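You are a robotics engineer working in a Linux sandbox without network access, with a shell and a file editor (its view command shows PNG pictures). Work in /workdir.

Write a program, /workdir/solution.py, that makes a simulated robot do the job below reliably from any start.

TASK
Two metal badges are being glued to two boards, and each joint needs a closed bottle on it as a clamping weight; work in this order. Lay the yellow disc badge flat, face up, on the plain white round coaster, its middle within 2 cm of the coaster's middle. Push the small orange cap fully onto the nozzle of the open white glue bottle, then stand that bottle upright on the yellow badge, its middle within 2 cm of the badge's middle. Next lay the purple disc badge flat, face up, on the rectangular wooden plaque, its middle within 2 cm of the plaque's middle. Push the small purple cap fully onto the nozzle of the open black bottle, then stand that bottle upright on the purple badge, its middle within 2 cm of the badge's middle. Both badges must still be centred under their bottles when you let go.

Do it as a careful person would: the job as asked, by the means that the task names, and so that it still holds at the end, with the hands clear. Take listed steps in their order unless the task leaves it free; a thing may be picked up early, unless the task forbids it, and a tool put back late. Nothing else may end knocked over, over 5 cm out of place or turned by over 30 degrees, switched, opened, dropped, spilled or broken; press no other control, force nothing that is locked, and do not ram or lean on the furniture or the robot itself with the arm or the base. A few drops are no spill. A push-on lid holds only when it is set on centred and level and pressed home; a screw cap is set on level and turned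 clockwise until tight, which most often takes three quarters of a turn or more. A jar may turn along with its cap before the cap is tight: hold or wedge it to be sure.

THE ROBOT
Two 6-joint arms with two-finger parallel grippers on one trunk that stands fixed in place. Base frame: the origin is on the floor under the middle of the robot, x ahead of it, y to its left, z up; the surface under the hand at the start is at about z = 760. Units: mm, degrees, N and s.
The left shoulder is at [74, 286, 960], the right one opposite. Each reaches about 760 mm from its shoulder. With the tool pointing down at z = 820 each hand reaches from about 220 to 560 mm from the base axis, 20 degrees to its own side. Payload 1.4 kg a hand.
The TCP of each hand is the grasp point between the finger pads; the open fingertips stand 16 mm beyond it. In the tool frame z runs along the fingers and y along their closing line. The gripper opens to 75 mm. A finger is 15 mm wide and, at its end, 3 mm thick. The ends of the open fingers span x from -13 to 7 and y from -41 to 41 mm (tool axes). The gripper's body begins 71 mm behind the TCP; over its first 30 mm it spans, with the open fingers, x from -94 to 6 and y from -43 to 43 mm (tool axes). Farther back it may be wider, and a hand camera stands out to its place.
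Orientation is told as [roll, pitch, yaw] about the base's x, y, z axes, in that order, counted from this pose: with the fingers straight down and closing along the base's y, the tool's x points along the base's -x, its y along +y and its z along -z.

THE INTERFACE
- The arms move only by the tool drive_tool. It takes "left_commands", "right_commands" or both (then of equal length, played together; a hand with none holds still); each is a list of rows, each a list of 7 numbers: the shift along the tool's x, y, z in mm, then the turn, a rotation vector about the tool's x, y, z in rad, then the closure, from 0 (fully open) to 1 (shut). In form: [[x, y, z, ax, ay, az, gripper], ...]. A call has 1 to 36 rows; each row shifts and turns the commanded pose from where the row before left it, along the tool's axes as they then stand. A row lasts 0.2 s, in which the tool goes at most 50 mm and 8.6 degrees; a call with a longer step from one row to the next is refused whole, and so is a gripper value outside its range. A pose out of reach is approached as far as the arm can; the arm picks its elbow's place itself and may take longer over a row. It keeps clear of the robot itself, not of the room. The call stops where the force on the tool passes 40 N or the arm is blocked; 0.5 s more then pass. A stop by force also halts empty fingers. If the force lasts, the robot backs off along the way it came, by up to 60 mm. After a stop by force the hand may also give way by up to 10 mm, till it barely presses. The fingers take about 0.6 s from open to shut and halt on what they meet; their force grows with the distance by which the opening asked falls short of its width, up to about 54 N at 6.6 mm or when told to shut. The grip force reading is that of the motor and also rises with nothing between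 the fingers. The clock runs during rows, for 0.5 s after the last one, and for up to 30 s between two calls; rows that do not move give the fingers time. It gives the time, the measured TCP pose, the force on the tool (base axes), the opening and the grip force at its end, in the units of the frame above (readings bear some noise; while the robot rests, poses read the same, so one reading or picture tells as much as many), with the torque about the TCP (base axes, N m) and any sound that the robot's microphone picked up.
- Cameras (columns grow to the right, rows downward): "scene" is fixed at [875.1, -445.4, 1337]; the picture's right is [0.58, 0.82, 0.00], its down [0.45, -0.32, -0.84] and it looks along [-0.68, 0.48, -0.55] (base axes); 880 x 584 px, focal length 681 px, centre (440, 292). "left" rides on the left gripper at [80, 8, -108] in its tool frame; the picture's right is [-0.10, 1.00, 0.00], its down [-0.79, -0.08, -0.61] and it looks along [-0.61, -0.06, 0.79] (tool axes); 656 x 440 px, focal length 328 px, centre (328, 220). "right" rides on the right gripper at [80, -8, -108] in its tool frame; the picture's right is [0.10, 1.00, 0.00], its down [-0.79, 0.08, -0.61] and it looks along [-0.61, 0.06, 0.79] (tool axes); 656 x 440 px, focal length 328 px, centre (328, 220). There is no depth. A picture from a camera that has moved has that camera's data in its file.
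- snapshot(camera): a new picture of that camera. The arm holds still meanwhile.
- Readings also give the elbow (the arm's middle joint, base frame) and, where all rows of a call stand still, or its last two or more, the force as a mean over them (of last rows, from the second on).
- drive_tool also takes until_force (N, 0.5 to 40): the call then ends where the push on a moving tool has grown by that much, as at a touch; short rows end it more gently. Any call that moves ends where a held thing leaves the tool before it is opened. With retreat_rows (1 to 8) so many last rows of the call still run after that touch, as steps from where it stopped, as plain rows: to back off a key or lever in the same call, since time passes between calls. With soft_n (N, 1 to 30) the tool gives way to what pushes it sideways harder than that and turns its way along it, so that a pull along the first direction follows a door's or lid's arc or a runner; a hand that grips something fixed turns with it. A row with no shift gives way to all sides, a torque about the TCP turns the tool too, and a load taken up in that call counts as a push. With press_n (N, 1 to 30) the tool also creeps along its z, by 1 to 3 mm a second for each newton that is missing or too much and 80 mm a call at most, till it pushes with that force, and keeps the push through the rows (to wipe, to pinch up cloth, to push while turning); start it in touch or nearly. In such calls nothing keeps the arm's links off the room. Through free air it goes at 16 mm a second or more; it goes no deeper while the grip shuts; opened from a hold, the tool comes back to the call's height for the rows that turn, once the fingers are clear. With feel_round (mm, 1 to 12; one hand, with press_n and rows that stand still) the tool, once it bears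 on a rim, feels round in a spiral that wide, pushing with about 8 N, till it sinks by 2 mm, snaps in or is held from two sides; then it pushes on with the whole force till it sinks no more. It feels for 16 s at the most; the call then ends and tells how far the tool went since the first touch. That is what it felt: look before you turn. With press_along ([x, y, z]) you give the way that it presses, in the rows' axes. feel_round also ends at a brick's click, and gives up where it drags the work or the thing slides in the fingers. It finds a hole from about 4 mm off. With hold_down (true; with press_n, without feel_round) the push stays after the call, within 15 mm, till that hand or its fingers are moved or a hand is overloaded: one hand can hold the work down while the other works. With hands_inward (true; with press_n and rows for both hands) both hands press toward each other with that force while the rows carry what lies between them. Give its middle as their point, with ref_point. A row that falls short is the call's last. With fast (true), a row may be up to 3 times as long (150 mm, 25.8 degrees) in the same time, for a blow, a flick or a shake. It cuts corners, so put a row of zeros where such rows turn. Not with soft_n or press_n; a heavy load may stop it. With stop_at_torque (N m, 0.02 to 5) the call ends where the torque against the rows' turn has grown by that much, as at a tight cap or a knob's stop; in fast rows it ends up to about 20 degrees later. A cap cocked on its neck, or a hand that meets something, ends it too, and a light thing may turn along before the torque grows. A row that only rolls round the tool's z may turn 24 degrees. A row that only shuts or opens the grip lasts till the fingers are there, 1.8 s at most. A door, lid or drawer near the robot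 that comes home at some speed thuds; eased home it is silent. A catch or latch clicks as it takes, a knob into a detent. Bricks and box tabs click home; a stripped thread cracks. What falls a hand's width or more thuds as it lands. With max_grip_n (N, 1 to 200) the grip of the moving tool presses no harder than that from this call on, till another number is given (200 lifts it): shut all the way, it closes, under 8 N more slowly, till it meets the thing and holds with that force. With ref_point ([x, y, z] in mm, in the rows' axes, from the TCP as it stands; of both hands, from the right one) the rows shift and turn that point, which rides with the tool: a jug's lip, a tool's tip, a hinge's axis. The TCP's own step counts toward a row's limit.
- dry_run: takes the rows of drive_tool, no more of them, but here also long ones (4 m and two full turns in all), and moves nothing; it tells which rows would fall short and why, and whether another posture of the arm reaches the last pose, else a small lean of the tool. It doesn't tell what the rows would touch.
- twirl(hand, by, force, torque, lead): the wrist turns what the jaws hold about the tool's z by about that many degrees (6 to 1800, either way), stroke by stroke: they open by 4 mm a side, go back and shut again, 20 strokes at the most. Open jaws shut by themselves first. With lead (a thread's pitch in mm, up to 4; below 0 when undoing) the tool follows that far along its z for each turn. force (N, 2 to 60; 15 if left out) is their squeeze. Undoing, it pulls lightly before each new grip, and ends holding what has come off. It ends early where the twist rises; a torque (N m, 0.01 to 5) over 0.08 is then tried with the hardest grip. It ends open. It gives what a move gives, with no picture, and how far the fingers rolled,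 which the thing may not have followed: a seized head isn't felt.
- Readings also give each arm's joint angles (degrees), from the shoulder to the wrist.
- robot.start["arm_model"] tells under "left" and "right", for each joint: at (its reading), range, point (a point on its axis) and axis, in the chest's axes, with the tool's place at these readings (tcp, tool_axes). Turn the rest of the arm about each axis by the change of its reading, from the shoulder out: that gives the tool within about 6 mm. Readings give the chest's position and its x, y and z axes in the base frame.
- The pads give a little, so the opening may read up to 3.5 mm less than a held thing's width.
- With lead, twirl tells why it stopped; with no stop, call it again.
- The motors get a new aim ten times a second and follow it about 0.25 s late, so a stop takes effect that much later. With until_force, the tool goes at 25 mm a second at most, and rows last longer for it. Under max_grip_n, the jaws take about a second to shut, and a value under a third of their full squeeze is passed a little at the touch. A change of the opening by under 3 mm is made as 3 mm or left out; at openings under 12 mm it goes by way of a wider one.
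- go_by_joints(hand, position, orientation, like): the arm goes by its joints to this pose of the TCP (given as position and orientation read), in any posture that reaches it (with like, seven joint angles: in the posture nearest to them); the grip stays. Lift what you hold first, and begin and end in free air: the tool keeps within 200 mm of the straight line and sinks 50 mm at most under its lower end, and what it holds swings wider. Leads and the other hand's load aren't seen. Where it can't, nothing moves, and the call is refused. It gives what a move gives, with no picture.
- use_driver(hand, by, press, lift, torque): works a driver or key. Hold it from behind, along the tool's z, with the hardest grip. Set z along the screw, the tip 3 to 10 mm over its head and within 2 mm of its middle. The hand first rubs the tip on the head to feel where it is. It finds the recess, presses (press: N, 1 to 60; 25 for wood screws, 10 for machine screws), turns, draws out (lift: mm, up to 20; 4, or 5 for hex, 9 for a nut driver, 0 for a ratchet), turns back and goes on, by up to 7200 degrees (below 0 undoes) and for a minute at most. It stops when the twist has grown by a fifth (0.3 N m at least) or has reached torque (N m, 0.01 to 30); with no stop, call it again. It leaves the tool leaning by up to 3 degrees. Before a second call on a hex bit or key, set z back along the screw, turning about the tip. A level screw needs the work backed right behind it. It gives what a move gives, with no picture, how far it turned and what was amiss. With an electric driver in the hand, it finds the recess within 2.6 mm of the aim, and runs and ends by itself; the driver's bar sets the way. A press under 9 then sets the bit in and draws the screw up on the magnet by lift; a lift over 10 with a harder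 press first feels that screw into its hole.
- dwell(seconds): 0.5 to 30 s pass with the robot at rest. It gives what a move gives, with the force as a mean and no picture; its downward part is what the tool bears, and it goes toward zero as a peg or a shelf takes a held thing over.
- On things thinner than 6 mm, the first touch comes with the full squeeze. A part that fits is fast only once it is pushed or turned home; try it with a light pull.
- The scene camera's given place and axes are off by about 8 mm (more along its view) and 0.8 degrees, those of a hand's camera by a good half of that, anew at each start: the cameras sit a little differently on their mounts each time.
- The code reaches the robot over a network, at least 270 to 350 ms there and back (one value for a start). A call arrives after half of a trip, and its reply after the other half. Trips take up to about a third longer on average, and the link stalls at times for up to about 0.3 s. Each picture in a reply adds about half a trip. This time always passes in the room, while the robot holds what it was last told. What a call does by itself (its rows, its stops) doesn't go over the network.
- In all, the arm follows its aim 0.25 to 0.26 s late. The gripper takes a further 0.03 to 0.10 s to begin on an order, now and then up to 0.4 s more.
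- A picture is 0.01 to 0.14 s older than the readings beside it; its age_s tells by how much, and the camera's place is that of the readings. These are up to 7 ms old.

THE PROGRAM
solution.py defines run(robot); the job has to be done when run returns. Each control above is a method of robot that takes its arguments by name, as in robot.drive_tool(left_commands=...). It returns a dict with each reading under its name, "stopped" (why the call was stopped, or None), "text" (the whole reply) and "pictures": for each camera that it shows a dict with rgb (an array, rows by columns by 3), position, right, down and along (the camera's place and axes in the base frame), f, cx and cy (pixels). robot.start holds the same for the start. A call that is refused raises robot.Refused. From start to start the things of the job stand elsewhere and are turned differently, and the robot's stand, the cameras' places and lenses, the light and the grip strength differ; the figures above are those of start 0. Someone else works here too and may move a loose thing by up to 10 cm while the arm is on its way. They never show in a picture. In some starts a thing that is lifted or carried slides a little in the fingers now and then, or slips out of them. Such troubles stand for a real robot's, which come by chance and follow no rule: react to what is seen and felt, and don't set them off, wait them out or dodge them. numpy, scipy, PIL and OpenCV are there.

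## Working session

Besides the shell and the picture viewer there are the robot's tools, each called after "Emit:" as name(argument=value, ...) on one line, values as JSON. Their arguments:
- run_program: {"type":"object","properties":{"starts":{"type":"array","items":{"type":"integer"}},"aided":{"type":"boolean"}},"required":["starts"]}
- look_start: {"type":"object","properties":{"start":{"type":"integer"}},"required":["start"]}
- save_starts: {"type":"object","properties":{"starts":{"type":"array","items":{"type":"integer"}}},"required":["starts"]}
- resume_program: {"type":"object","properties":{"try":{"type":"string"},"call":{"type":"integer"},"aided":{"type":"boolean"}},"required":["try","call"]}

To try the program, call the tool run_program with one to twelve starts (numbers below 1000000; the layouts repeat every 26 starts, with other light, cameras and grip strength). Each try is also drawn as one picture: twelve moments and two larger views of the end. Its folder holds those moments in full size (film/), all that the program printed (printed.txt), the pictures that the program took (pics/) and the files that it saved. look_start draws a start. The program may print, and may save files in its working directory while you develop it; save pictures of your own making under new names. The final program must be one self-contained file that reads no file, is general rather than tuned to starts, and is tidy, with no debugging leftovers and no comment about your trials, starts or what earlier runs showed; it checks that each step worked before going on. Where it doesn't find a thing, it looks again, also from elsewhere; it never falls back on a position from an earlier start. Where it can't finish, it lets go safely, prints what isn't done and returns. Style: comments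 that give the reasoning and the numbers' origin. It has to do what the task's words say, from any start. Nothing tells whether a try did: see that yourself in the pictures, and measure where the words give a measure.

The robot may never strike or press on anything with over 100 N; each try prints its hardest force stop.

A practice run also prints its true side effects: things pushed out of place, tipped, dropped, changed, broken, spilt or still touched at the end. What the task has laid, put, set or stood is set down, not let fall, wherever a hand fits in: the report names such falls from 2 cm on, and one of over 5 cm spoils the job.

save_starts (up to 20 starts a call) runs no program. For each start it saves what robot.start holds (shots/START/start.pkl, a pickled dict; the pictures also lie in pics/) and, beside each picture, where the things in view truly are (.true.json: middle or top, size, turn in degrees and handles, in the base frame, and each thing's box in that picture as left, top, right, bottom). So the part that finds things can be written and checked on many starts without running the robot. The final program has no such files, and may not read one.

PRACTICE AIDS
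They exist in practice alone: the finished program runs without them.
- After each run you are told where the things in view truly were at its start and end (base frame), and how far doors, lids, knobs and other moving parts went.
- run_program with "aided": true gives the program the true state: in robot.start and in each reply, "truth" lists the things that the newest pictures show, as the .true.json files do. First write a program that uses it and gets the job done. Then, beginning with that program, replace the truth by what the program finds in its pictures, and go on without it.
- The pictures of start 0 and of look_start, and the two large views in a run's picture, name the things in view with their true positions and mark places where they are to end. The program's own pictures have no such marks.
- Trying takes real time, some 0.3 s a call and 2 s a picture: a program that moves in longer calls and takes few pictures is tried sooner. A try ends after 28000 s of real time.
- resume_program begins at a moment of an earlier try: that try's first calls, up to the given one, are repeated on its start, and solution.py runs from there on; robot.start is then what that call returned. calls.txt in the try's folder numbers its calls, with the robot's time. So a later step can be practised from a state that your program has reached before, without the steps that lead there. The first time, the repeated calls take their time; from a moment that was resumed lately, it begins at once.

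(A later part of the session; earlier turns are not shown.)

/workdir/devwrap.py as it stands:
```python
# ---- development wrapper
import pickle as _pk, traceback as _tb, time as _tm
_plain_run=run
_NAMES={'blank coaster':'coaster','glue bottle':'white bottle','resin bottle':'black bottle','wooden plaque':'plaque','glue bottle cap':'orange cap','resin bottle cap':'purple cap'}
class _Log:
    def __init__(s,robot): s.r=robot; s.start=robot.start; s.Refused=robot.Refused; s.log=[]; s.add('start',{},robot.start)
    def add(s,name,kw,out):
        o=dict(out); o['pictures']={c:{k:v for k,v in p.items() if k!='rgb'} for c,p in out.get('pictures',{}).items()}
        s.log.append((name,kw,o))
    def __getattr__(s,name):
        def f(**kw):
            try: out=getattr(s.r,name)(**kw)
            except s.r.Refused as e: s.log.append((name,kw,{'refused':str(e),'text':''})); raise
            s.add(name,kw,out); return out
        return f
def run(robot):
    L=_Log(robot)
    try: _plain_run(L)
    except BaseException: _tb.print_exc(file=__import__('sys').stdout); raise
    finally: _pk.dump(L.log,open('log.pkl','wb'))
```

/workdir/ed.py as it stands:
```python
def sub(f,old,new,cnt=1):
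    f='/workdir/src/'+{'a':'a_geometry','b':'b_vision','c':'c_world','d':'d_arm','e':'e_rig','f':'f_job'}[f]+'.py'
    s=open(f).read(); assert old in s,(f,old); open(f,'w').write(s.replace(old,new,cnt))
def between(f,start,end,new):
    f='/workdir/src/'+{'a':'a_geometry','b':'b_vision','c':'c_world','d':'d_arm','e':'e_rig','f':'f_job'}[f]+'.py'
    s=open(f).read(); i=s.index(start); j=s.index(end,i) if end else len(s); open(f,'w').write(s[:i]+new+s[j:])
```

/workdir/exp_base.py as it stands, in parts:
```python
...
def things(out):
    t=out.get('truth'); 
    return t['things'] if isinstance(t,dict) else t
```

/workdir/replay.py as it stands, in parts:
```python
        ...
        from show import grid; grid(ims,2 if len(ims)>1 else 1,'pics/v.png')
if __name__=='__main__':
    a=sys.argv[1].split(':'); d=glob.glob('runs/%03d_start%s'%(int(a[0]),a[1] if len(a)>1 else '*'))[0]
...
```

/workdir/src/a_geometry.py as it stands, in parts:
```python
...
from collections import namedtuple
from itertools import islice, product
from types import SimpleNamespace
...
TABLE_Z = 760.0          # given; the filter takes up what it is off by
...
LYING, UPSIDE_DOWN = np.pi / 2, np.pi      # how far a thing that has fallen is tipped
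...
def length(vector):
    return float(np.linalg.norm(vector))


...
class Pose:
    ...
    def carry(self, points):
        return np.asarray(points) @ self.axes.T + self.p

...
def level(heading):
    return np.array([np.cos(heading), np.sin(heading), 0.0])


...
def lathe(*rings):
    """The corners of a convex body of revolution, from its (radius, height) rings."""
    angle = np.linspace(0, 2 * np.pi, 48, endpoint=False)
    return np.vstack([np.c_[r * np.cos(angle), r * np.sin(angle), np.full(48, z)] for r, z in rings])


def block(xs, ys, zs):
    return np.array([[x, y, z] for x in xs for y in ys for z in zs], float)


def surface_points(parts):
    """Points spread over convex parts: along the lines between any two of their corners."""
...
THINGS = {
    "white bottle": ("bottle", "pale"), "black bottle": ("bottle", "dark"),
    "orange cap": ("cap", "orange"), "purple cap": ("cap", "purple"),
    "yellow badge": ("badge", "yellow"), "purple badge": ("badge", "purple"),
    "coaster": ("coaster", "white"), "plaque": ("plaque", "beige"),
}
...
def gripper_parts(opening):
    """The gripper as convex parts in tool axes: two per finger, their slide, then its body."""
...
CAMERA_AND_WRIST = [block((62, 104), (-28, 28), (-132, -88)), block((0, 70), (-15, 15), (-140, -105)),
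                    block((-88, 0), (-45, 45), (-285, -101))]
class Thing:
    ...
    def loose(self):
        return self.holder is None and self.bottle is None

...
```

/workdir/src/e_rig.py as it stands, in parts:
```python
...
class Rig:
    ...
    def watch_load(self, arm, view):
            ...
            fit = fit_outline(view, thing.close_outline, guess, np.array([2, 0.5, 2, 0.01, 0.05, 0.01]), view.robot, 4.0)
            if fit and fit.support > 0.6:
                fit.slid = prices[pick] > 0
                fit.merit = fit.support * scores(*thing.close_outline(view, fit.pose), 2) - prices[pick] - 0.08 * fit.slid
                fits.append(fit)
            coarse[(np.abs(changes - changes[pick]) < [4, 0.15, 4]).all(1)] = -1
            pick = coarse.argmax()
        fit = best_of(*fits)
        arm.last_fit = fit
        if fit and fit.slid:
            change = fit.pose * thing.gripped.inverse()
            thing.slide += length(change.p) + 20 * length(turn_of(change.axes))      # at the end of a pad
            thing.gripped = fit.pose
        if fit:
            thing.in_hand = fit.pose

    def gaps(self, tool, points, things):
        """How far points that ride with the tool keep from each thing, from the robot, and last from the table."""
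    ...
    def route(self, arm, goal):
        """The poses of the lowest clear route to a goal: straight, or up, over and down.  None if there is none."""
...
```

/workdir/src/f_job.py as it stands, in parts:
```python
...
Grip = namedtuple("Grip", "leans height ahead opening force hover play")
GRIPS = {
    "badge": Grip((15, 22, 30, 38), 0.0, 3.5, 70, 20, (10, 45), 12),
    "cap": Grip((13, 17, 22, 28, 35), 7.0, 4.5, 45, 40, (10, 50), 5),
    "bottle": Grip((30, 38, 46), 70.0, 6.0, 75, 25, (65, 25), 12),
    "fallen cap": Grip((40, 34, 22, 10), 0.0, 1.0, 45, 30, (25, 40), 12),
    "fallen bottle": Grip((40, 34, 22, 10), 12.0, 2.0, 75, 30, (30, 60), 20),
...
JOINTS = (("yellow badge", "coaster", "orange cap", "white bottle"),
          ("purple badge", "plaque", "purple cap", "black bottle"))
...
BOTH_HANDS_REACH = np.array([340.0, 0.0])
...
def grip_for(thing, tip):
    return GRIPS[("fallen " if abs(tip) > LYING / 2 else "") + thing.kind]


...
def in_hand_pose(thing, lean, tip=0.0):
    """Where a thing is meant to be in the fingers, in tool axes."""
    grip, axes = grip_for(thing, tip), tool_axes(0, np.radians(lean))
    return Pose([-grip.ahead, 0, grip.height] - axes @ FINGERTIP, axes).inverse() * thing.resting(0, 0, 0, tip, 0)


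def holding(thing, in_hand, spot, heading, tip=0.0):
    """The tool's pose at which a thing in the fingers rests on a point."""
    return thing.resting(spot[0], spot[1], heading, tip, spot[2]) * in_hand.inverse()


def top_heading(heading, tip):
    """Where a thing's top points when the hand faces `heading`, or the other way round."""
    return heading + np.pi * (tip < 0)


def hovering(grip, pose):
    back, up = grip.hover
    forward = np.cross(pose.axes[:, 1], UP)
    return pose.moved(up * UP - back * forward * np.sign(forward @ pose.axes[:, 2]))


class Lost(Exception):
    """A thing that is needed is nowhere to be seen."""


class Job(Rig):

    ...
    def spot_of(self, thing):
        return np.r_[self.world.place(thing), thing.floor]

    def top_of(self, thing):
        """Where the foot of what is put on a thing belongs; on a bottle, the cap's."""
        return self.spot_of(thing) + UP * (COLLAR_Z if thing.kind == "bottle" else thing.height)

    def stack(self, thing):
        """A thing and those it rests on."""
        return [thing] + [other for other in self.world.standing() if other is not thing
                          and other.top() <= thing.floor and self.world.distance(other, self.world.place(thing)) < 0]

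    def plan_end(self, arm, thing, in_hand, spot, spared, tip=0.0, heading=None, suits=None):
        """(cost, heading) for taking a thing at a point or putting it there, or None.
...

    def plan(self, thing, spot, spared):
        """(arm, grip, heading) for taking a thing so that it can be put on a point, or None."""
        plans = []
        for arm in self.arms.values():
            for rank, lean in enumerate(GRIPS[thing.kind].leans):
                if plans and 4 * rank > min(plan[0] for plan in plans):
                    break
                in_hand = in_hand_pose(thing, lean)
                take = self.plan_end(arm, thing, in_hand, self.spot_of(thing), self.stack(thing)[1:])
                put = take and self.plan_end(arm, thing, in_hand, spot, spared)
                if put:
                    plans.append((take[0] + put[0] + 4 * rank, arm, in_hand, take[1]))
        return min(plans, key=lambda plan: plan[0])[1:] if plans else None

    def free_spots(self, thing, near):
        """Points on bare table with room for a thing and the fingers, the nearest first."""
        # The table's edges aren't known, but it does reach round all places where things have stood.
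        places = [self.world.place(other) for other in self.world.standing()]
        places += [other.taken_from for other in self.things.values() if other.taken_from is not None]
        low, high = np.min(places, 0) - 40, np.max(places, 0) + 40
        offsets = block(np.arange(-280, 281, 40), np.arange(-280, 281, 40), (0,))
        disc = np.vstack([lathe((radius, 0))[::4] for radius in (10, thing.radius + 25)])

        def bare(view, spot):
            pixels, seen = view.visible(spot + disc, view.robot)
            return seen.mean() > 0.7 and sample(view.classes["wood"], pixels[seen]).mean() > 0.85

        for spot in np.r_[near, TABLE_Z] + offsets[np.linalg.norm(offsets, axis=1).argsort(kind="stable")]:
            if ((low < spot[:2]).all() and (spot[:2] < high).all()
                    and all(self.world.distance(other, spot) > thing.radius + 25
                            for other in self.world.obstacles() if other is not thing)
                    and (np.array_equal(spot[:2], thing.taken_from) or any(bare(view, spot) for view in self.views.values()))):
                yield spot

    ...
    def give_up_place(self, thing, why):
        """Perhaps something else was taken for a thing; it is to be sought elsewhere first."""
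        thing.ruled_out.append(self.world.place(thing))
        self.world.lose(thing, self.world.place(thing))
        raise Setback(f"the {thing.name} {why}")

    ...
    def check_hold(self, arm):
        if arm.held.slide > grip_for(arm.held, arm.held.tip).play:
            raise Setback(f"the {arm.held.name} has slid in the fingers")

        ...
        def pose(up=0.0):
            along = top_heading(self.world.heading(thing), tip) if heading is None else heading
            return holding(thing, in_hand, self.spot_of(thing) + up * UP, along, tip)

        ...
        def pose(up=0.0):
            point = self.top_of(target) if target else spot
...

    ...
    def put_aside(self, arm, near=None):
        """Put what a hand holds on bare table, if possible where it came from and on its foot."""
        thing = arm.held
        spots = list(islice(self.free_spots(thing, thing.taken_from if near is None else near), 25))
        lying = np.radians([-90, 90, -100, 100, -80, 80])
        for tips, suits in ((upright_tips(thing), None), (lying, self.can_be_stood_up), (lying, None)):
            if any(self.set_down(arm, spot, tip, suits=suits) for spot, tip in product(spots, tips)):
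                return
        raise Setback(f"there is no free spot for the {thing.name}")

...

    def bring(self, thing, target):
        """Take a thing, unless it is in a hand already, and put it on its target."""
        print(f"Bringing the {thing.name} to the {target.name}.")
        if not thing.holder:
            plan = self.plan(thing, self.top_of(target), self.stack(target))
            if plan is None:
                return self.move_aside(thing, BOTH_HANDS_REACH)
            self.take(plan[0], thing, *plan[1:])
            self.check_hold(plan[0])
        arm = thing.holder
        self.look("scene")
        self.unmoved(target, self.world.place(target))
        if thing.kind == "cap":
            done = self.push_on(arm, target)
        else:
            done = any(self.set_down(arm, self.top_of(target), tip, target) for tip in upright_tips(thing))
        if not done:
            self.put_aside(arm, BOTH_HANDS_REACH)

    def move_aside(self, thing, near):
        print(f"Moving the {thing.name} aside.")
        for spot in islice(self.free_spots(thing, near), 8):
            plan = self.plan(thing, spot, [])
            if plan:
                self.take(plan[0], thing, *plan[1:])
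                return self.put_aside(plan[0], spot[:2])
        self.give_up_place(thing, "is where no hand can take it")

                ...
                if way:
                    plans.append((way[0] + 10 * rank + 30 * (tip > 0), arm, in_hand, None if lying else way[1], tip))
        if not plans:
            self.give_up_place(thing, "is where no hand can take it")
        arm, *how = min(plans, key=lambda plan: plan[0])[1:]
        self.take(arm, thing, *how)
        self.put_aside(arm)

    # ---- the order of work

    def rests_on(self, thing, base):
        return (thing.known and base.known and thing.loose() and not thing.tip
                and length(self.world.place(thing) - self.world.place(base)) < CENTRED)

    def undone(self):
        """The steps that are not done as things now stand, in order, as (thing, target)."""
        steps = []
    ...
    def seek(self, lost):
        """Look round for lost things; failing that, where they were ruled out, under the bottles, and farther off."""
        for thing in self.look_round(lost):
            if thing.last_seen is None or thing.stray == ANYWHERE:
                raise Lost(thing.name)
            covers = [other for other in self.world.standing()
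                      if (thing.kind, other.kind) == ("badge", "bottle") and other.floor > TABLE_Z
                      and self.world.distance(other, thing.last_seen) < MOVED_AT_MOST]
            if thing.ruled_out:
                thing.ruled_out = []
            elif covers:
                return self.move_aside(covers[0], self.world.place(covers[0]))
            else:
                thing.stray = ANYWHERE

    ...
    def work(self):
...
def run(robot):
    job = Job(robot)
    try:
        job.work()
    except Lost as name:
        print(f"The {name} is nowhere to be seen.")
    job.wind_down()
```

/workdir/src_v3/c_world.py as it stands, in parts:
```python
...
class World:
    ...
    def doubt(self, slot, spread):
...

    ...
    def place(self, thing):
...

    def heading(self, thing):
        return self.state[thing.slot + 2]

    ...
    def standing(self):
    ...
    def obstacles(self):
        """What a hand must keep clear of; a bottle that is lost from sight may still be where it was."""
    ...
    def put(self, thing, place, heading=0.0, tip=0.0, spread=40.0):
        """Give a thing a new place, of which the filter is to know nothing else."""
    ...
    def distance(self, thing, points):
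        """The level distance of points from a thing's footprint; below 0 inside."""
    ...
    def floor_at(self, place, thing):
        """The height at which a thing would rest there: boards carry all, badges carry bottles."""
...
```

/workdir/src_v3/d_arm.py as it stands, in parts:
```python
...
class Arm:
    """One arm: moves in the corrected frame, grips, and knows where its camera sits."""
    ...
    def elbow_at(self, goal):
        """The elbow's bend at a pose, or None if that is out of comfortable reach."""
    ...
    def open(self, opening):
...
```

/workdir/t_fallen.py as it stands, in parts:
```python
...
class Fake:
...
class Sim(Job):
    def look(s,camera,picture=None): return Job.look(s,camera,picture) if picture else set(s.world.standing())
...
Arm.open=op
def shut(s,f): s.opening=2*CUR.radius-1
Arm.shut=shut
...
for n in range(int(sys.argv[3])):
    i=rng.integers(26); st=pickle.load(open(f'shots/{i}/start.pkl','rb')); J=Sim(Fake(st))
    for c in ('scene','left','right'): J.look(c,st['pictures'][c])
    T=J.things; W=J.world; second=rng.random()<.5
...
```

```bash
cd /workdir; cat > t_f2.py <<'E'
import sys; a=sys.argv[1:]; sys.argv=['x','cap','1','0']
exec(open('t_fallen.py').read())
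for i,name,x,y,h in [(13,'purple cap',488,-162,9),(11,'purple cap',369,52,48),(7,'purple cap',392,-61,288),(1,'purple cap',487,-49,64),(3,'black bottle',400,-83,135),(12,'white bottle',626,153,51)]:
    st=pickle.load(open(f'shots/{i}/start.pkl','rb')); J=Sim(Fake(st))
    for c in ('scene','left','right'): J.look(c,st['pictures'][c])
    T=J.things; W=J.world; second=name.split()[0] in('purple','black')
    for k,(b,bo,c,bt) in enumerate(JOINTS[:1+second]):
        W.put(T[b],W.place(T[bo]),spread=1)
        if 'bottle' in name or k<second: T[c].bottle,T[bt].cap=T[bt],T[c]
        if k<second: W.put(T[bt],W.place(T[bo]),spread=1)
    t=T[name]; W.put(t,np.array([x,y]),np.radians(h),LYING,spread=1)
    print(i,name,x,y,h,'floor',t.floor,{o.name:W.place(o) for o in W.standing()})
    for arm in J.arms.values():
        for tip in (-LYING,LYING):
            out=[]
            for lean in grip_for(t,tip).leans:
                g=grip_for(t,tip); ih=in_hand_pose(t,lean,tip); pose=holding(t,ih,J.spot_of(t),top_heading(W.heading(t),tip),tip)
                pts=surface_points(gripper_parts(g.opening)+CAMERA_AND_WRIST); oth=[o for o in W.obstacles() if o not in J.stack(t)]
                gp=np.minimum(J.gaps(pose,pts,oth),J.gaps(hovering(g,pose),pts,oth))[:-1]; k=gp.argmin()
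                out.append('%d:%s%.0f %s'%(lean,(oth+[None,None])[k] and oth[k].name[:8],gp[k],'ik' if arm.elbow_at(pose) and arm.elbow_at(hovering(g,pose)) else '--'))
            print('  ',arm.hand,'%d'%np.degrees(tip),out)
E
python3 t_f2.py
```

```text
0 0
13 purple cap 488 -162 9 floor 760.0 {'white bottle': array([500., 127.]), 'black bottle': array([ 498., -213.]), 'purple cap': array([ 488., -162.]), 'yellow badge': array([500., 127.]), 'purple badge': array([499., -73.]), 'coaster': array([500., 127.]), 'plaque': array([499., -73.])}
   left -90 ['40:black bo-22 --', '34:black bo-22 --', '22:black bo-22 --', '10:black bo-21 --']
   left 90 ['40:black bo-22 --', '34:black bo-22 --', '22:black bo-22 --', '10:black bo-22 --']
   right -90 ['40:black bo-22 --', '34:black bo-22 --', '22:black bo-22 --', '10:black bo-21 --']
   right 90 ['40:black bo-22 ik', '34:black bo-22 ik', '22:black bo-22 ik', '10:black bo-22 ik']
11 purple cap 369 52 48 floor 760.0 {'white bottle': array([449., 231.]), 'black bottle': array([ 448., -109.]), 'purple cap': array([369.,  52.]), 'yellow badge': array([449., 231.]), 'purple badge': array([448.,  31.]), 'coaster': array([449., 231.]), 'plaque': array([448.,  31.])}
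   left -90 ['40:plaque4 ik', '34:plaque5 ik', '22:plaque8 ik', '10:plaque11 ik']
   left 90 ['40:plaque10 ik', '34:plaque9 ik', '22:plaque6 ik', '10:plaque2 ik']
   right -90 ['40:plaque4 --', '34:plaque5 --', '22:plaque8 --', '10:plaque11 --']
   right 90 ['40:plaque10 ik', '34:plaque9 ik', '22:plaque6 ik', '10:plaque2 ik']
7 purple cap 392 -61 288 floor 760.0 {'white bottle': array([449.,  79.]), 'black bottle': array([ 453., -260.]), 'purple cap': array([392., -61.]), 'yellow badge': array([449.,  79.]), 'purple badge': array([ 451., -120.]), 'coaster': array([449.,  79.]), 'plaque': array([ 451., -120.])}
   left -90 ['40:black bo-11 --', '34:plaque-5 --', '22:plaque-4 --', '10:plaque-3 --']
   left 90 ['40:plaque-5 ik', '34:plaque-6 ik', '22:plaque-7 ik', '10:plaque-7 ik']
   right -90 ['40:black bo-11 ik', '34:plaque-5 ik', '22:plaque-4 ik', '10:plaque-3 ik']
   right 90 ['40:plaque-5 --', '34:plaque-6 --', '22:plaque-7 ik', '10:plaque-7 ik']
1 purple cap 487 -49 64 floor 760.0 {'white bottle': array([550., 128.]), 'black bottle': array([ 550., -211.]), 'purple cap': array([487., -49.]), 'yellow badge': array([550., 128.]), 'purple badge': array([549., -72.]), 'coaster': array([550., 128.]), 'plaque': array([549., -72.])}
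   left -90 ['40:white bo-17 --', '34:white bo-17 --', '22:plaque-8 --', '10:plaque-7 --']
   left 90 ['40:plaque-8 --', '34:plaque-9 --', '22:plaque-10 --', '10:plaque-10 --']
   right -90 ['40:white bo-17 --', '34:white bo-17 --', '22:plaque-8 --', '10:plaque-7 --']
   right 90 ['40:plaque-8 ik', '34:plaque-9 ik', '22:plaque-10 ik', '10:plaque-10 ik']
3 black bottle 400 -83 135 floor 760.0 {'white bottle': array([449., 182.]), 'black bottle': array([400., -83.]), 'yellow badge': array([449., 182.]), 'purple badge': array([449., -18.]), 'coaster': array([449., 182.]), 'plaque': array([449., -18.])}
   left -90 ['40:plaque-3 ik', '34:plaque-3 ik', '22:plaque-3 ik', '10:plaque-3 ik']
   left 90 ['40:plaque-3 --', '34:plaque-3 --', '22:plaque-3 --', '10:plaque-3 --']
   right -90 ['40:plaque-3 ik', '34:plaque-3 ik', '22:plaque-3 ik', '10:plaque-3 ik']
   right 90 ['40:plaque-3 --', '34:plaque-3 --', '22:plaque-3 ik', '10:plaque-3 ik']
12 white bottle 626 153 51 floor 760.0 {'white bottle': array([626., 153.]), 'black bottle': array([ 553., -305.]), 'purple cap': array([451., -26.]), 'yellow badge': array([551.,  35.]), 'purple badge': array([ 452., -216.]), 'coaster': array([551.,  35.]), 'plaque': array([ 552., -165.])}
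   left -90 ['40:coaster91 --', '34:coaster90 --', '22:coaster86 --', '10:coaster80 --']
   left 90 ['40:yellow b19 --', '34:yellow b33 --', '22:yellow b61 --', '10:yellow b87 --']
   right -90 ['40:coaster91 --', '34:coaster90 --', '22:coaster86 --', '10:coaster80 --']
   right 90 ['40:yellow b19 --', '34:yellow b33 --', '22:yellow b61 --', '10:yellow b87 --']
```

```bash
cd /workdir; cat > t_moved.py <<'E'
"""Planner coverage for things that someone has moved, with a perfect kinematic robot.  SEED N [thing]"""
import sys; ARG=sys.argv[1:]; sys.argv=['x','cap','1','0']
import io,contextlib
with contextlib.redirect_stdout(io.StringIO()): exec(open('t_fallen.py').read())
def shut(s,f): s.opening=2*J.cur.radius-1
Arm.shut=shut
def press(s,*a): s.heard='snap'
Arm.press=press
otake=Job.take
def take(s,arm,thing,*a,**k):
    s.cur=thing; s.notes.append(arm.hand[0]+':'+''.join(w[0] for w in thing.name.split())+thing.name[-1]+'%d'%np.degrees(np.arctan2(abs(a[0].axes[0,2]),abs(a[0].axes[2,2]))))
    return otake(s,arm,thing,*a,**k)
Sim.take=take
def look(s,camera,picture=None):
    if picture: return Job.look(s,camera,picture) if not s.ready else None
    for t in s.things.values():
        if t.loose(): t.known=True
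    for t in s.world.standing(): t.floor=s.world.floor_at(s.world.place(t),t)
    return set(s.world.standing())
Sim.look=look
def foot(W,t):
    return W.pose(t).carry(block(np.linspace(-65,65,14),np.linspace(-45,45,10),(0,)) if t.kind=='plaque' else lathe((t.radius+2.5*(t.kind=='badge'),0),(0,0)))
def trial(i,name,shift,spin,verbose=False):
    global J
    st=pickle.load(open(f'shots/{i}/start.pkl','rb')); J=Sim(Fake(st)); J.ready=False; J.notes=[]
    for c in ('scene','left','right'): J.look(c,st['pictures'][c])
    J.ready=True; T=J.things; W=J.world
    for t in T.values(): W.variance[t.slot:t.slot+3,:]=0; W.variance[:,t.slot:t.slot+3]=0; W.doubt(t.slot,[1,1,.01])
    t=T[name]; k=int(name in JOINTS[1])
    if k:
        b,bo,c,bt=JOINTS[0]; W.put(T[b],W.place(T[bo]),spread=1); T[c].bottle,T[bt].cap=T[bt],T[c]; W.put(T[bt],W.place(T[bo]),spread=1)
    b,bo,c,bt=JOINTS[k]
    if name in (c,bt): T[b].taken_from=W.place(T[b]); W.put(T[b],W.place(T[bo]),spread=1)
    X=W.place(T['plaque'])[0]; W.put(t,W.place(t)+shift,W.heading(t)+spin,spread=1); pts=foot(W,t)
    if pts[:,0].min()<X-205 or pts[:,0].max()>X+140 or any(W.distance(o,pts).min()<5 for o in W.standing() if o is not t): return None
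    if not k:
        # only the first joint
        full=J.undone; J.undone=lambda:[s for s in full() if s[0].name in JOINTS[0]]
    out=io.StringIO(); t0=time.time()
    with contextlib.redirect_stdout(out):
        try: J.work()
        except Lost as e: print('LOST',e)
    sb=[l[9:] for l in out.getvalue().split('\n') if l.startswith('Setback')]
    ok=not J.undone()
    print('OK ' if ok else 'BAD',(i,name,[round(v) for v in shift],round(spin,2)),' '.join(J.notes[:9]),len(sb),sb[:2],'%.0fs'%(time.time()-t0),flush=True)
    if verbose: print(out.getvalue())
    return ok
MOST_STEPS=12
if __name__=='__main__' and ARG:
    if ARG[0].startswith('('):
        for a in ARG: i,n,s,sp=eval(a); trial(i,n,np.array(s),sp,True)
    else:
        rng=np.random.default_rng(int(ARG[0])); res=[]
        while len(res)<int(ARG[1]):
            name=rng.choice([n for n in THINGS if len(ARG)<3 or ARG[2] in n])
            r=trial(int(rng.integers(26)),str(name),np.round(rng.uniform(55,100)*level(rng.uniform(0,6.283))[:2]),round(rng.uniform(-.4,.4),2))
            if r is not None: res.append(r)
        print(sum(res),len(res))
E
(timeout 560 python3 t_moved.py 1 70 > /tmp/c.txt 2>&1 & timeout 560 python3 t_moved.py 2 70 badge > /tmp/b.txt 2>&1; wait); wc -l /tmp/c.txt /tmp/b.txt; cat /tmp/c.txt /tmp/b.txt | grep -v " 0 \[\]" | cut -c1-250
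```

```text
  71 /tmp/c.txt
  71 /tmp/b.txt
 142 total
69 70
70 70
```

```bash
cd /workdir; grep BAD /tmp/c.txt; cut -c1-130 /tmp/c.txt | awk 'NF>11' | head -30; sed -n 1,12p /tmp/b.txt
```

```text
BAD (19, 'coaster', [47, 52], -0.09) l:ybe14 l:ybe14 l:ybe14 l:ybe14 l:ybe14 l:ybe14 l:ybe14 l:ybe14 l:ybe14 0 [] 20s
OK  (8, 'black bottle', [35, -65], -0.07) r:pcp13 r:bbe29 0 [] 5s
OK  (14, 'purple badge', [1, -56], 0.03) l:pbe22 r:pcp17 r:bbe29 0 [] 5s
OK  (3, 'plaque', [21, 70], -0.19) l:pbe14 r:pcp17 r:bbe29 0 [] 4s
OK  (19, 'white bottle', [-67, 6], 0.38) l:ocp13 l:wbe29 0 [] 2s
OK  (16, 'purple cap', [-68, -59], 0.33) r:pcp13 r:bbe29 0 [] 4s
OK  (1, 'purple cap', [-76, 20], -0.35) r:pcp17 r:bbe29 0 [] 5s
OK  (16, 'purple cap', [-78, -51], -0.19) r:pcp13 r:bbe29 0 [] 4s
OK  (21, 'orange cap', [-78, -5], 0.2) l:ocp13 l:wbe29 0 [] 2s
OK  (22, 'black bottle', [67, -66], -0.02) r:pcp22 r:bbe29 0 [] 7s
OK  (7, 'yellow badge', [-34, -44], 0.18) l:ybe14 l:ocp13 l:wbe29 0 [] 2s
OK  (21, 'purple cap', [15, 66], 0.11) r:pcp35 r:bbe29 0 [] 4s
OK  (23, 'orange cap', [-63, -39], -0.38) l:ocp13 l:wbe29 0 [] 2s
OK  (21, 'coaster', [26, -51], -0.27) l:ybe14 l:ocp13 l:wbe29 0 [] 2s
OK  (9, 'black bottle', [-25, -65], -0.26) r:pcp13 r:bbe29 0 [] 5s
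OK  (10, 'yellow badge', [-4, 55], -0.06) r:ybe29 l:ocp13 l:wbe29 0 [] 3s
OK  (2, 'yellow badge', [-61, 57], 0.18) l:ybe14 l:ocp13 l:wbe29 0 [] 3s
OK  (21, 'white bottle', [-68, -19], -0.24) l:ocp13 l:wbe29 0 [] 2s
OK  (9, 'black bottle', [-38, -64], -0.04) r:pcp13 r:bbe29 0 [] 5s
OK  (15, 'black bottle', [-14, -92], -0.11) r:pcp17 r:bbe29 0 [] 5s
OK  (11, 'orange cap', [55, 46], -0.24) l:ocp13 l:wbe29 0 [] 2s
OK  (7, 'purple cap', [-27, 64], 0.06) r:pcp13 r:bbe29 0 [] 5s
OK  (25, 'black bottle', [23, -87], 0.21) r:pcp22 r:bbe29 0 [] 5s
OK  (15, 'purple badge', [-36, -89], 0.0) r:pbe14 r:pcp17 r:bbe29 0 [] 7s
OK  (2, 'yellow badge', [18, 75], -0.29) l:ybe38 l:ocp13 l:wbe29 0 [] 3s
OK  (13, 'coaster', [60, -13], -0.08) l:ybe14 l:ocp13 l:wbe29 0 [] 4s
OK  (4, 'purple badge', [8, 72], 0.27) r:pbe14 r:pcp13 r:bbe29 0 [] 5s
OK  (10, 'yellow badge', [-70, -70], 0.15) l:ybe14 l:ocp13 l:wbe29 0 [] 4s
OK  (13, 'yellow badge', [-55, 42], 0.35) l:ybe14 l:ocp13 l:wbe29 0 [] 3s
OK  (0, 'white bottle', [76, -14], -0.17) l:ocp17 l:wbe29 0 [] 3s
OK  (19, 'yellow badge', [19, 72], 0.32) l:ybe38 l:ocp13 l:wbe29 0 [] 4s
OK  (6, 'purple badge', [27, -63], -0.33) r:pbe38 r:pcp17 r:bbe29 0 [] 5s
OK  (15, 'yellow badge', [33, 81], -0.36) l:ybe38 l:ocp13 l:wbe29 0 [] 4s
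OK  (7, 'purple badge', [-78, -32], -0.28) r:pbe14 r:pcp17 r:bbe29 0 [] 6s
OK  (11, 'purple badge', [-75, 40], 0.11) l:pbe14 r:pcp22 l:bbe29 0 [] 4s
OK  (25, 'purple badge', [-67, 54], -0.25) l:pbe14 r:pcp22 l:bbe29 0 [] 4s
OK  (2, 'purple badge', [18, 57], 0.31) r:pbe14 r:pcp17 r:bbe29 0 [] 6s
OK  (17, 'purple badge', [-57, -73], -0.07) r:pbe14 r:pcp17 r:bbe29 0 [] 5s
OK  (13, 'purple badge', [53, -62], -0.05) l:pbe38 r:pcp17 r:bbe29 0 [] 4s
OK  (18, 'yellow badge', [-70, -10], -0.23) l:ybe14 l:ocp13 l:wbe29 0 [] 2s
OK  (2, 'yellow badge', [-17, -54], -0.03) l:ybe14 l:ocp13 l:wbe29 0 [] 2s
OK  (23, 'yellow badge', [-69, 61], 0.38) l:ybe14 l:ocp13 l:wbe29 0 [] 2s
OK  (15, 'purple badge', [-75, 49], -0.24) r:pbe14 r:pcp17 r:bbe29 0 [] 4s
```

```bash
cd /workdir; cat > /tmp/e.py <<'E'
import sys; sys.path.insert(0,'/workdir')
from ed import *
sub('f','"fallen cap": Grip((40, 34, 22, 10), 0.0, 1.0, 45,','"fallen cap": Grip((40, 34, 22, 10), 0.0, 1.0, 32,')
between('f','    def plan(self, thing, spot, spared):','    def free_spots(','''    def plan(self, thing, spot, spared, without=()):
        """(arm, pose in hand, heading) for taking a thing so that it can be put on a point, or None."""
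        plans, below = [], self.stack(thing)[1:]
        for arm in self.arms.values():
            for rank, lean in enumerate(GRIPS[thing.kind].leans):
                if plans and 4 * rank > min(plan[0] for plan in plans):
                    break
                in_hand = in_hand_pose(thing, lean)
                take = self.plan_end(arm, thing, in_hand, self.spot_of(thing), [*below, *without])
                put = take and self.plan_end(arm, thing, in_hand, spot, [*spared, *without])
                if put:
                    plans.append((take[0] + put[0] + 4 * rank, arm, in_hand, take[1]))
        return min(plans, key=lambda plan: plan[0])[1:] if plans else None

    def plan_fallen(self, thing, without=()):
        """(arm, pose in hand, heading, tip) for taking a thing that has fallen, or None.

        The hand can tip by 80 degrees, from leaning forward to leaning back,
        so it is best taken with much lean and with its top behind."""
        plans, lying, spot = [], thing.tip == LYING, self.spot_of(thing)
        for arm, tip in product(self.arms.values(), (-LYING, LYING) if lying else (thing.tip,)):
            grip = grip_for(thing, tip)
            for rank, lean in enumerate(grip.leans):
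                in_hand = in_hand_pose(thing, lean, tip)
                heading = top_heading(self.world.heading(thing), tip) if lying else None
                way = self.plan_end(arm, thing, in_hand, spot, [*self.stack(thing)[1:], *without], tip, heading)
                if way and (without or self.route(arm, hovering(grip, holding(thing, in_hand, spot, way[1], tip)))):
                    plans.append((way[0] + 10 * rank + 30 * (tip > 0), arm, in_hand, None if lying else way[1], tip))
        return min(plans, key=lambda plan: plan[0])[1:] if plans else None

''')
between('f','    def bring(self, thing, target):','        arm = thing.holder','''    def bring(self, thing, target):
        """Take a thing, unless it is in a hand already, and put it on its target."""
        print(f"Bringing the {thing.name} to the {target.name}.")
        if not thing.holder:
            planner = partial(self.plan, thing, self.top_of(target), self.stack(target))
            plan = planner()
            if plan is None:
                return self.make_room(planner, thing, target) or self.move_aside(thing, BOTH_HANDS_REACH)
            self.take(plan[0], thing, *plan[1:])
            self.check_hold(plan[0])
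''')
between('f','    def move_aside(self, thing, near):','    # ---- the order of work','''    def move_aside(self, thing, near, shunned=()):
        print(f"Moving the {thing.name} aside.")
        # The hand sticks out by about 100 mm all round.
        spots = (spot for spot in self.free_spots(thing, near)
                 if all(length(spot[:2] - self.world.place(other)) > 140 for other in shunned if other is not thing))
        for spot in islice(spots, 8):
            plan = self.plan(thing, spot, [])
            if plan:
                self.take(plan[0], thing, *plan[1:])
                return self.put_aside(plan[0], spot[:2])
        self.give_up_place(thing, "is where no hand can take it")

    def make_room(self, planner, *things):
        """Move a bottle away from these things if it is all that spoils a plan; tells whether there was one."""
        for bottle in self.world.standing():
            if (bottle.kind == "bottle" and bottle is not things[0] and bottle.floor == TABLE_Z and not bottle.tip
                    and planner(without=[bottle])):
                self.move_aside(bottle, self.world.place(bottle), things)
                return True
        return False

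    def set_right(self, thing):
        """Take a thing that has fallen, and stand it on its foot or else lay it down turned for that."""
        print(f"Setting the {thing.name} right.")
        plan = self.plan_fallen(thing)
        if plan:
            self.take(plan[0], thing, *plan[1:])
            self.put_aside(plan[0])
        elif not self.make_room(partial(self.plan_fallen, thing), thing):
            self.give_up_place(thing, "lies where no hand can take it")

''')
sub('a','from itertools import','from functools import partial\nfrom itertools import')
sub('f','''class Lost(Exception):
    """A thing that is needed is nowhere to be seen."""


''','')
sub('f','raise Lost(thing.name)','raise LookupError(f"the {thing.name} is nowhere to be seen")')
sub('f','''    except Lost as name:
        print(f"The {name} is nowhere to be seen.")
''','''    except Exception as why:      # whatever ends the work, the hands still have to be emptied and taken clear
        print(f"Giving up: {why}.")
''')
sub('e','        arm.last_fit = fit\n','')
E
python3 /tmp/e.py
sed -i 's/except Lost as e/except LookupError as e/' t_moved.py
sed -i 's/def shut(s,f): s.opening=2\*CUR.radius-1/def shut(s,f): s.opening=2*J.cur.radius-1\n_ot=Job.take\ndef _take(s,arm,thing,*a,**k): s.cur=thing; return _ot(s,arm,thing,*a,**k)\nSim.take=_take/' t_fallen.py
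python3 t_moved.py "(19, 'coaster', [47, 52], -0.09)"
(timeout 500 python3 t_fallen.py cap 1 30 > /tmp/c.txt 2>&1 & timeout 500 python3 t_fallen.py bottle 2 30 > /tmp/b.txt 2>&1; wait); cat /tmp/c.txt /tmp/b.txt | grep -v "\['0@[0-9]*'\]" | cut -c1-170
```

```text
OK  (19, 'coaster', [47, 52], -0.09) l:wbe29 l:ybe14 l:ocp22 l:wbe29 0 [] 8s
Bringing the yellow badge to the coaster.
Moving the white bottle aside.
Bringing the yellow badge to the coaster.
Bringing the orange cap to the white bottle.
Bringing the white bottle to the yellow badge.

OK  12 orange cap [494. -38.] tip 180 h 341 ['90@251', '0@116'] 36s
BAD 13 purple cap [ 488. -162.] tip 90 h 9 [' where no hand can take it', ' where no hand can take it', ' where no hand can take it', ' where no hand can take it'] 1s
OK  11 purple cap [369.  52.] tip 90 h 48 ['90@177', '0@61'] 13s
BAD 7 purple cap [392. -61.] tip 90 h 288 [' where no hand can take it', ' where no hand can take it', ' where no hand can take it', ' where no hand can take it'] 1s
OK  6 orange cap [440. 140.] tip 90 h 54 ['90@237', '0@57'] 16s
OK  18 orange cap [408. 227.] tip 180 h 242 ['90@310', '0@325'] 35s
BAD 1 purple cap [487. -49.] tip 90 h 64 [' where no hand can take it', ' where no hand can take it', ' where no hand can take it', ' where no hand can take it'] 1s
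OK  17 purple cap [397. -76.] tip 180 h 227 ['90@67', '0@67'] 27s
OK  4 purple cap [ 359. -117.] tip 90 h 302 ['90@255', '0@291'] 8s
OK  18 purple cap [358. -20.] tip 180 h 73 ['90@37', '0@37'] 9s
OK  23 orange cap [409. 232.] tip 90 h 284 ['90@284', '90@90', '0@255'] 14s
BAD 14 orange cap [467. 241.] tip 90 h 182 [' where no hand can take it', ' where no hand can take it', ' where no hand can take it', ' where no hand can take it'] 1s
OK  13 purple cap [385. -42.] tip 90 h 302 ['90@218', '0@38'] 9s
OK  21 orange cap [512. 337.] tip 90 h 142 ['90@142', '0@279'] 6s
OK  0 purple cap [327.  39.] tip 90 h 325 ['90@243', '0@326'] 9s
OK  10 purple cap [276.  64.] tip 90 h 171 ['90@108', '0@67'] 8s
OK  14 purple cap [ 497. -107.] tip 90 h 241 ['90@241', '0@106'] 3s
OK  2 purple cap [420.   3.] tip 180 h 215 ['90@45', '90@270', '0@315'] 18s
OK  2 orange cap [460.  69.] tip 90 h 47 ['90@142', '0@34'] 13s
26 30
BAD 21 black bottle [ 578. -198.] tip 90 h 293 ['90@11', '90@11', '90@11', '90@11'] 39s
OK  11 white bottle [497. 316.] tip 90 h 13 ['90@267', '0@97'] 7s
OK  20 black bottle [ 451. -334.] tip 90 h 299 ['90@260', '0@260'] 7s
OK  10 white bottle [492. 216.] tip 90 h 3 ['90@254', '0@97'] 24s
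BAD 9 black bottle [ 512. -151.] tip 90 h 17 [' where no hand can take it', ' where no hand can take it', ' where no hand can take it', ' where no hand can take it'] 1s
OK  1 black bottle [ 561. -225.] tip 90 h 289 ['90@104', '0@261'] 16s
OK  10 black bottle [ 485. -178.] tip 90 h 37 ['90@111', '0@268'] 6s
BAD 12 black bottle [ 625. -283.] tip 90 h 339 ['90@1', '90@1', '90@1', '90@1'] 76s
OK  5 white bottle [513. 207.] tip 90 h 31 ['90@279', '0@124'] 80s
BAD 1 black bottle [ 589. -230.] tip 90 h 284 [' where no hand can take it', ' where no hand can take it', ' where no hand can take it', ' where no hand can take it'] 4s
BAD 18 black bottle [383. -99.] tip 90 h 127 [' where no hand can take it', ' where no hand can take it', ' where no hand can take it', ' where no hand can take it'] 1s
BAD 18 black bottle [ 585. -100.] tip 90 h 16 ['90@95', '90@95', '90@95', '90@95'] 31s
OK  2 white bottle [579. 167.] tip 90 h 335 ['90@301', '0@151'] 10s
OK  7 white bottle [499. 271.] tip 90 h 57 ['90@261', '0@248'] 9s
OK  24 black bottle [ 433. -277.] tip 90 h 296 ['90@98', '0@255'] 4s
OK  7 white bottle [509. 175.] tip 90 h 21 ['90@79', '0@92'] 6s
OK  6 white bottle [516. 345.] tip 90 h 64 ['90@100', '0@257'] 6s
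OK  16 white bottle [495. 372.] tip 90 h 78 ['90@104', '0@261'] 9s
BAD 10 black bottle [ 339. -101.] tip 90 h 124 [' where no hand can take it', ' where no hand can take it', ' where no hand can take it', ' where no hand can take it'] 0s
OK  6 white bottle [578. 316.] tip 90 h 38 ['90@96', '90@266', '0@253'] 45s
23 30
```

```bash
cd /workdir; cat > /tmp/e.py <<'E'
import sys; sys.path.insert(0,'/workdir')
from ed import *
sub('f','''        spots = list(islice(self.free_spots(thing, thing.taken_from if near is None else near), 25))
''','''        places = (thing.taken_from if near is None else near, BOTH_HANDS_REACH)
        spots = [spot for place in places for spot in islice(self.free_spots(thing, place), 16)]
''')
E
python3 /tmp/e.py
(timeout 570 python3 t_fallen.py cap 3 24 > /tmp/c.txt 2>&1 & timeout 570 python3 t_fallen.py bottle 2 24 > /tmp/b.txt 2>&1; wait); cat /tmp/c.txt /tmp/b.txt | grep -v "\['0@[0-9]*'\]" | cut -c1-120
python3 tipdrop.py 14:orange_cap:-45:0:50 15:purple_cap:45:0:50 16:orange_cap:45:50:50 17:purple_cap:45:-95:50 18:white_bottle:-35:0:25 19:black_bottle:-35:0:25 20:white_bottle:35:0:25 21:black_bottle:35:0:25
```

```text
OK  2 purple cap [428. -45.] tip 90 h 40 ['90@107', '0@49'] 8s
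BAD 17 orange cap [445. 118.] tip 90 h 10 [' where no hand can take it', ' where no hand can take it', ' where no hand c
OK  16 orange cap [457. 257.] tip 90 h 245 ['90@245', '90@173', '0@253'] 14s
BAD 5 orange cap [419.  40.] tip 180 h 305 ['180@305', 'ee spot for the orange cap', 'ee spot for the orange cap', 'ee s
OK  8 purple cap [338.  50.] tip 90 h 30 ['90@282', '0@326'] 10s
BAD 20 purple cap [ 450. -148.] tip 90 h 177 [' where no hand can take it', ' where no hand can take it', ' where no han
BAD 0 orange cap [397.  52.] tip 90 h 71 [' where no hand can take it', ' where no hand can take it', ' where no hand ca
OK  19 orange cap [451. 183.] tip 90 h 340 ['90@340', '90@253', '0@248'] 17s
OK  24 purple cap [ 458. -251.] tip 90 h 70 ['90@70', '90@271', '0@106'] 26s
BAD 21 purple cap [ 470. -103.] tip 90 h 149 [' where no hand can take it', ' where no hand can take it', ' where no han
OK  16 orange cap [410. 111.] tip 180 h 211 ['90@226', '0@38'] 17s
BAD 13 orange cap [484.  43.] tip 180 h 23 ['90@243', ' left hand has no free way', ' left hand has no free way', ' left
OK  3 purple cap [387.  45.] tip 90 h 0 ['90@326', '90@253', '0@337'] 20s
OK  17 orange cap [448. 145.] tip 90 h 315 ['90@315', '90@288', '0@127'] 24s
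OK  13 purple cap [ 491. -168.] tip 90 h 193 ['90@193', '0@113'] 5s
OK  3 purple cap [385.  10.] tip 180 h 321 ['90@52', '90@327', '90@230', '0@52'] 33s
18 24
OK  21 black bottle [ 578. -198.] tip 90 h 293 ['90@99', '0@225'] 17s
OK  11 white bottle [497. 316.] tip 90 h 13 ['90@267', '0@97'] 9s
OK  20 black bottle [ 451. -334.] tip 90 h 299 ['90@260', '0@260'] 11s
OK  10 white bottle [492. 216.] tip 90 h 3 ['90@254', '0@97'] 28s
BAD 9 black bottle [ 512. -151.] tip 90 h 17 [' where no hand can take it', ' where no hand can take it', ' where no han
OK  1 black bottle [ 561. -225.] tip 90 h 289 ['90@104', '0@261'] 11s
OK  10 black bottle [ 485. -178.] tip 90 h 37 ['90@111', '0@268'] 9s
BAD 12 black bottle [ 625. -283.] tip 90 h 339 ['90@1', '90@1', '90@1', '90@1'] 133s
OK  5 white bottle [513. 207.] tip 90 h 31 ['90@279', '0@124'] 81s
BAD 1 black bottle [ 589. -230.] tip 90 h 284 [' where no hand can take it', ' where no hand can take it', ' where no ha
BAD 18 black bottle [383. -99.] tip 90 h 127 [' where no hand can take it', ' where no hand can take it', ' where no han
BAD 18 black bottle [ 585. -100.] tip 90 h 16 ['90@95', '90@95', '90@95', '90@95'] 60s
OK  2 white bottle [579. 167.] tip 90 h 335 ['90@301', '0@151'] 15s
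OK  7 white bottle [499. 271.] tip 90 h 57 ['90@261', '0@248'] 13s
OK  24 black bottle [ 433. -277.] tip 90 h 296 ['90@98', '0@255'] 7s
19 24
{(294, 159): {'orange cap': (-45.0, 0.0, 50.0)}, (302, 139): {'purple cap': (45.0, 0.0, 50.0)}, (293, 161): {'orange cap': (45.0, 50.0, 50.0)}, (271, 450): {'purple cap': (45.0, -95.0, 50.0)}, (297, 153): {'white bottle': (-35.0, 0.0, 25.0)}, (251, 472): {'black bottle': (-35.0, 0.0, 25.0)}, (305, 139): {'white bottle': (35.0, 0.0, 25.0)}, (297, 154): {'black bottle': (35.0, 0.0, 25.0)}}
```

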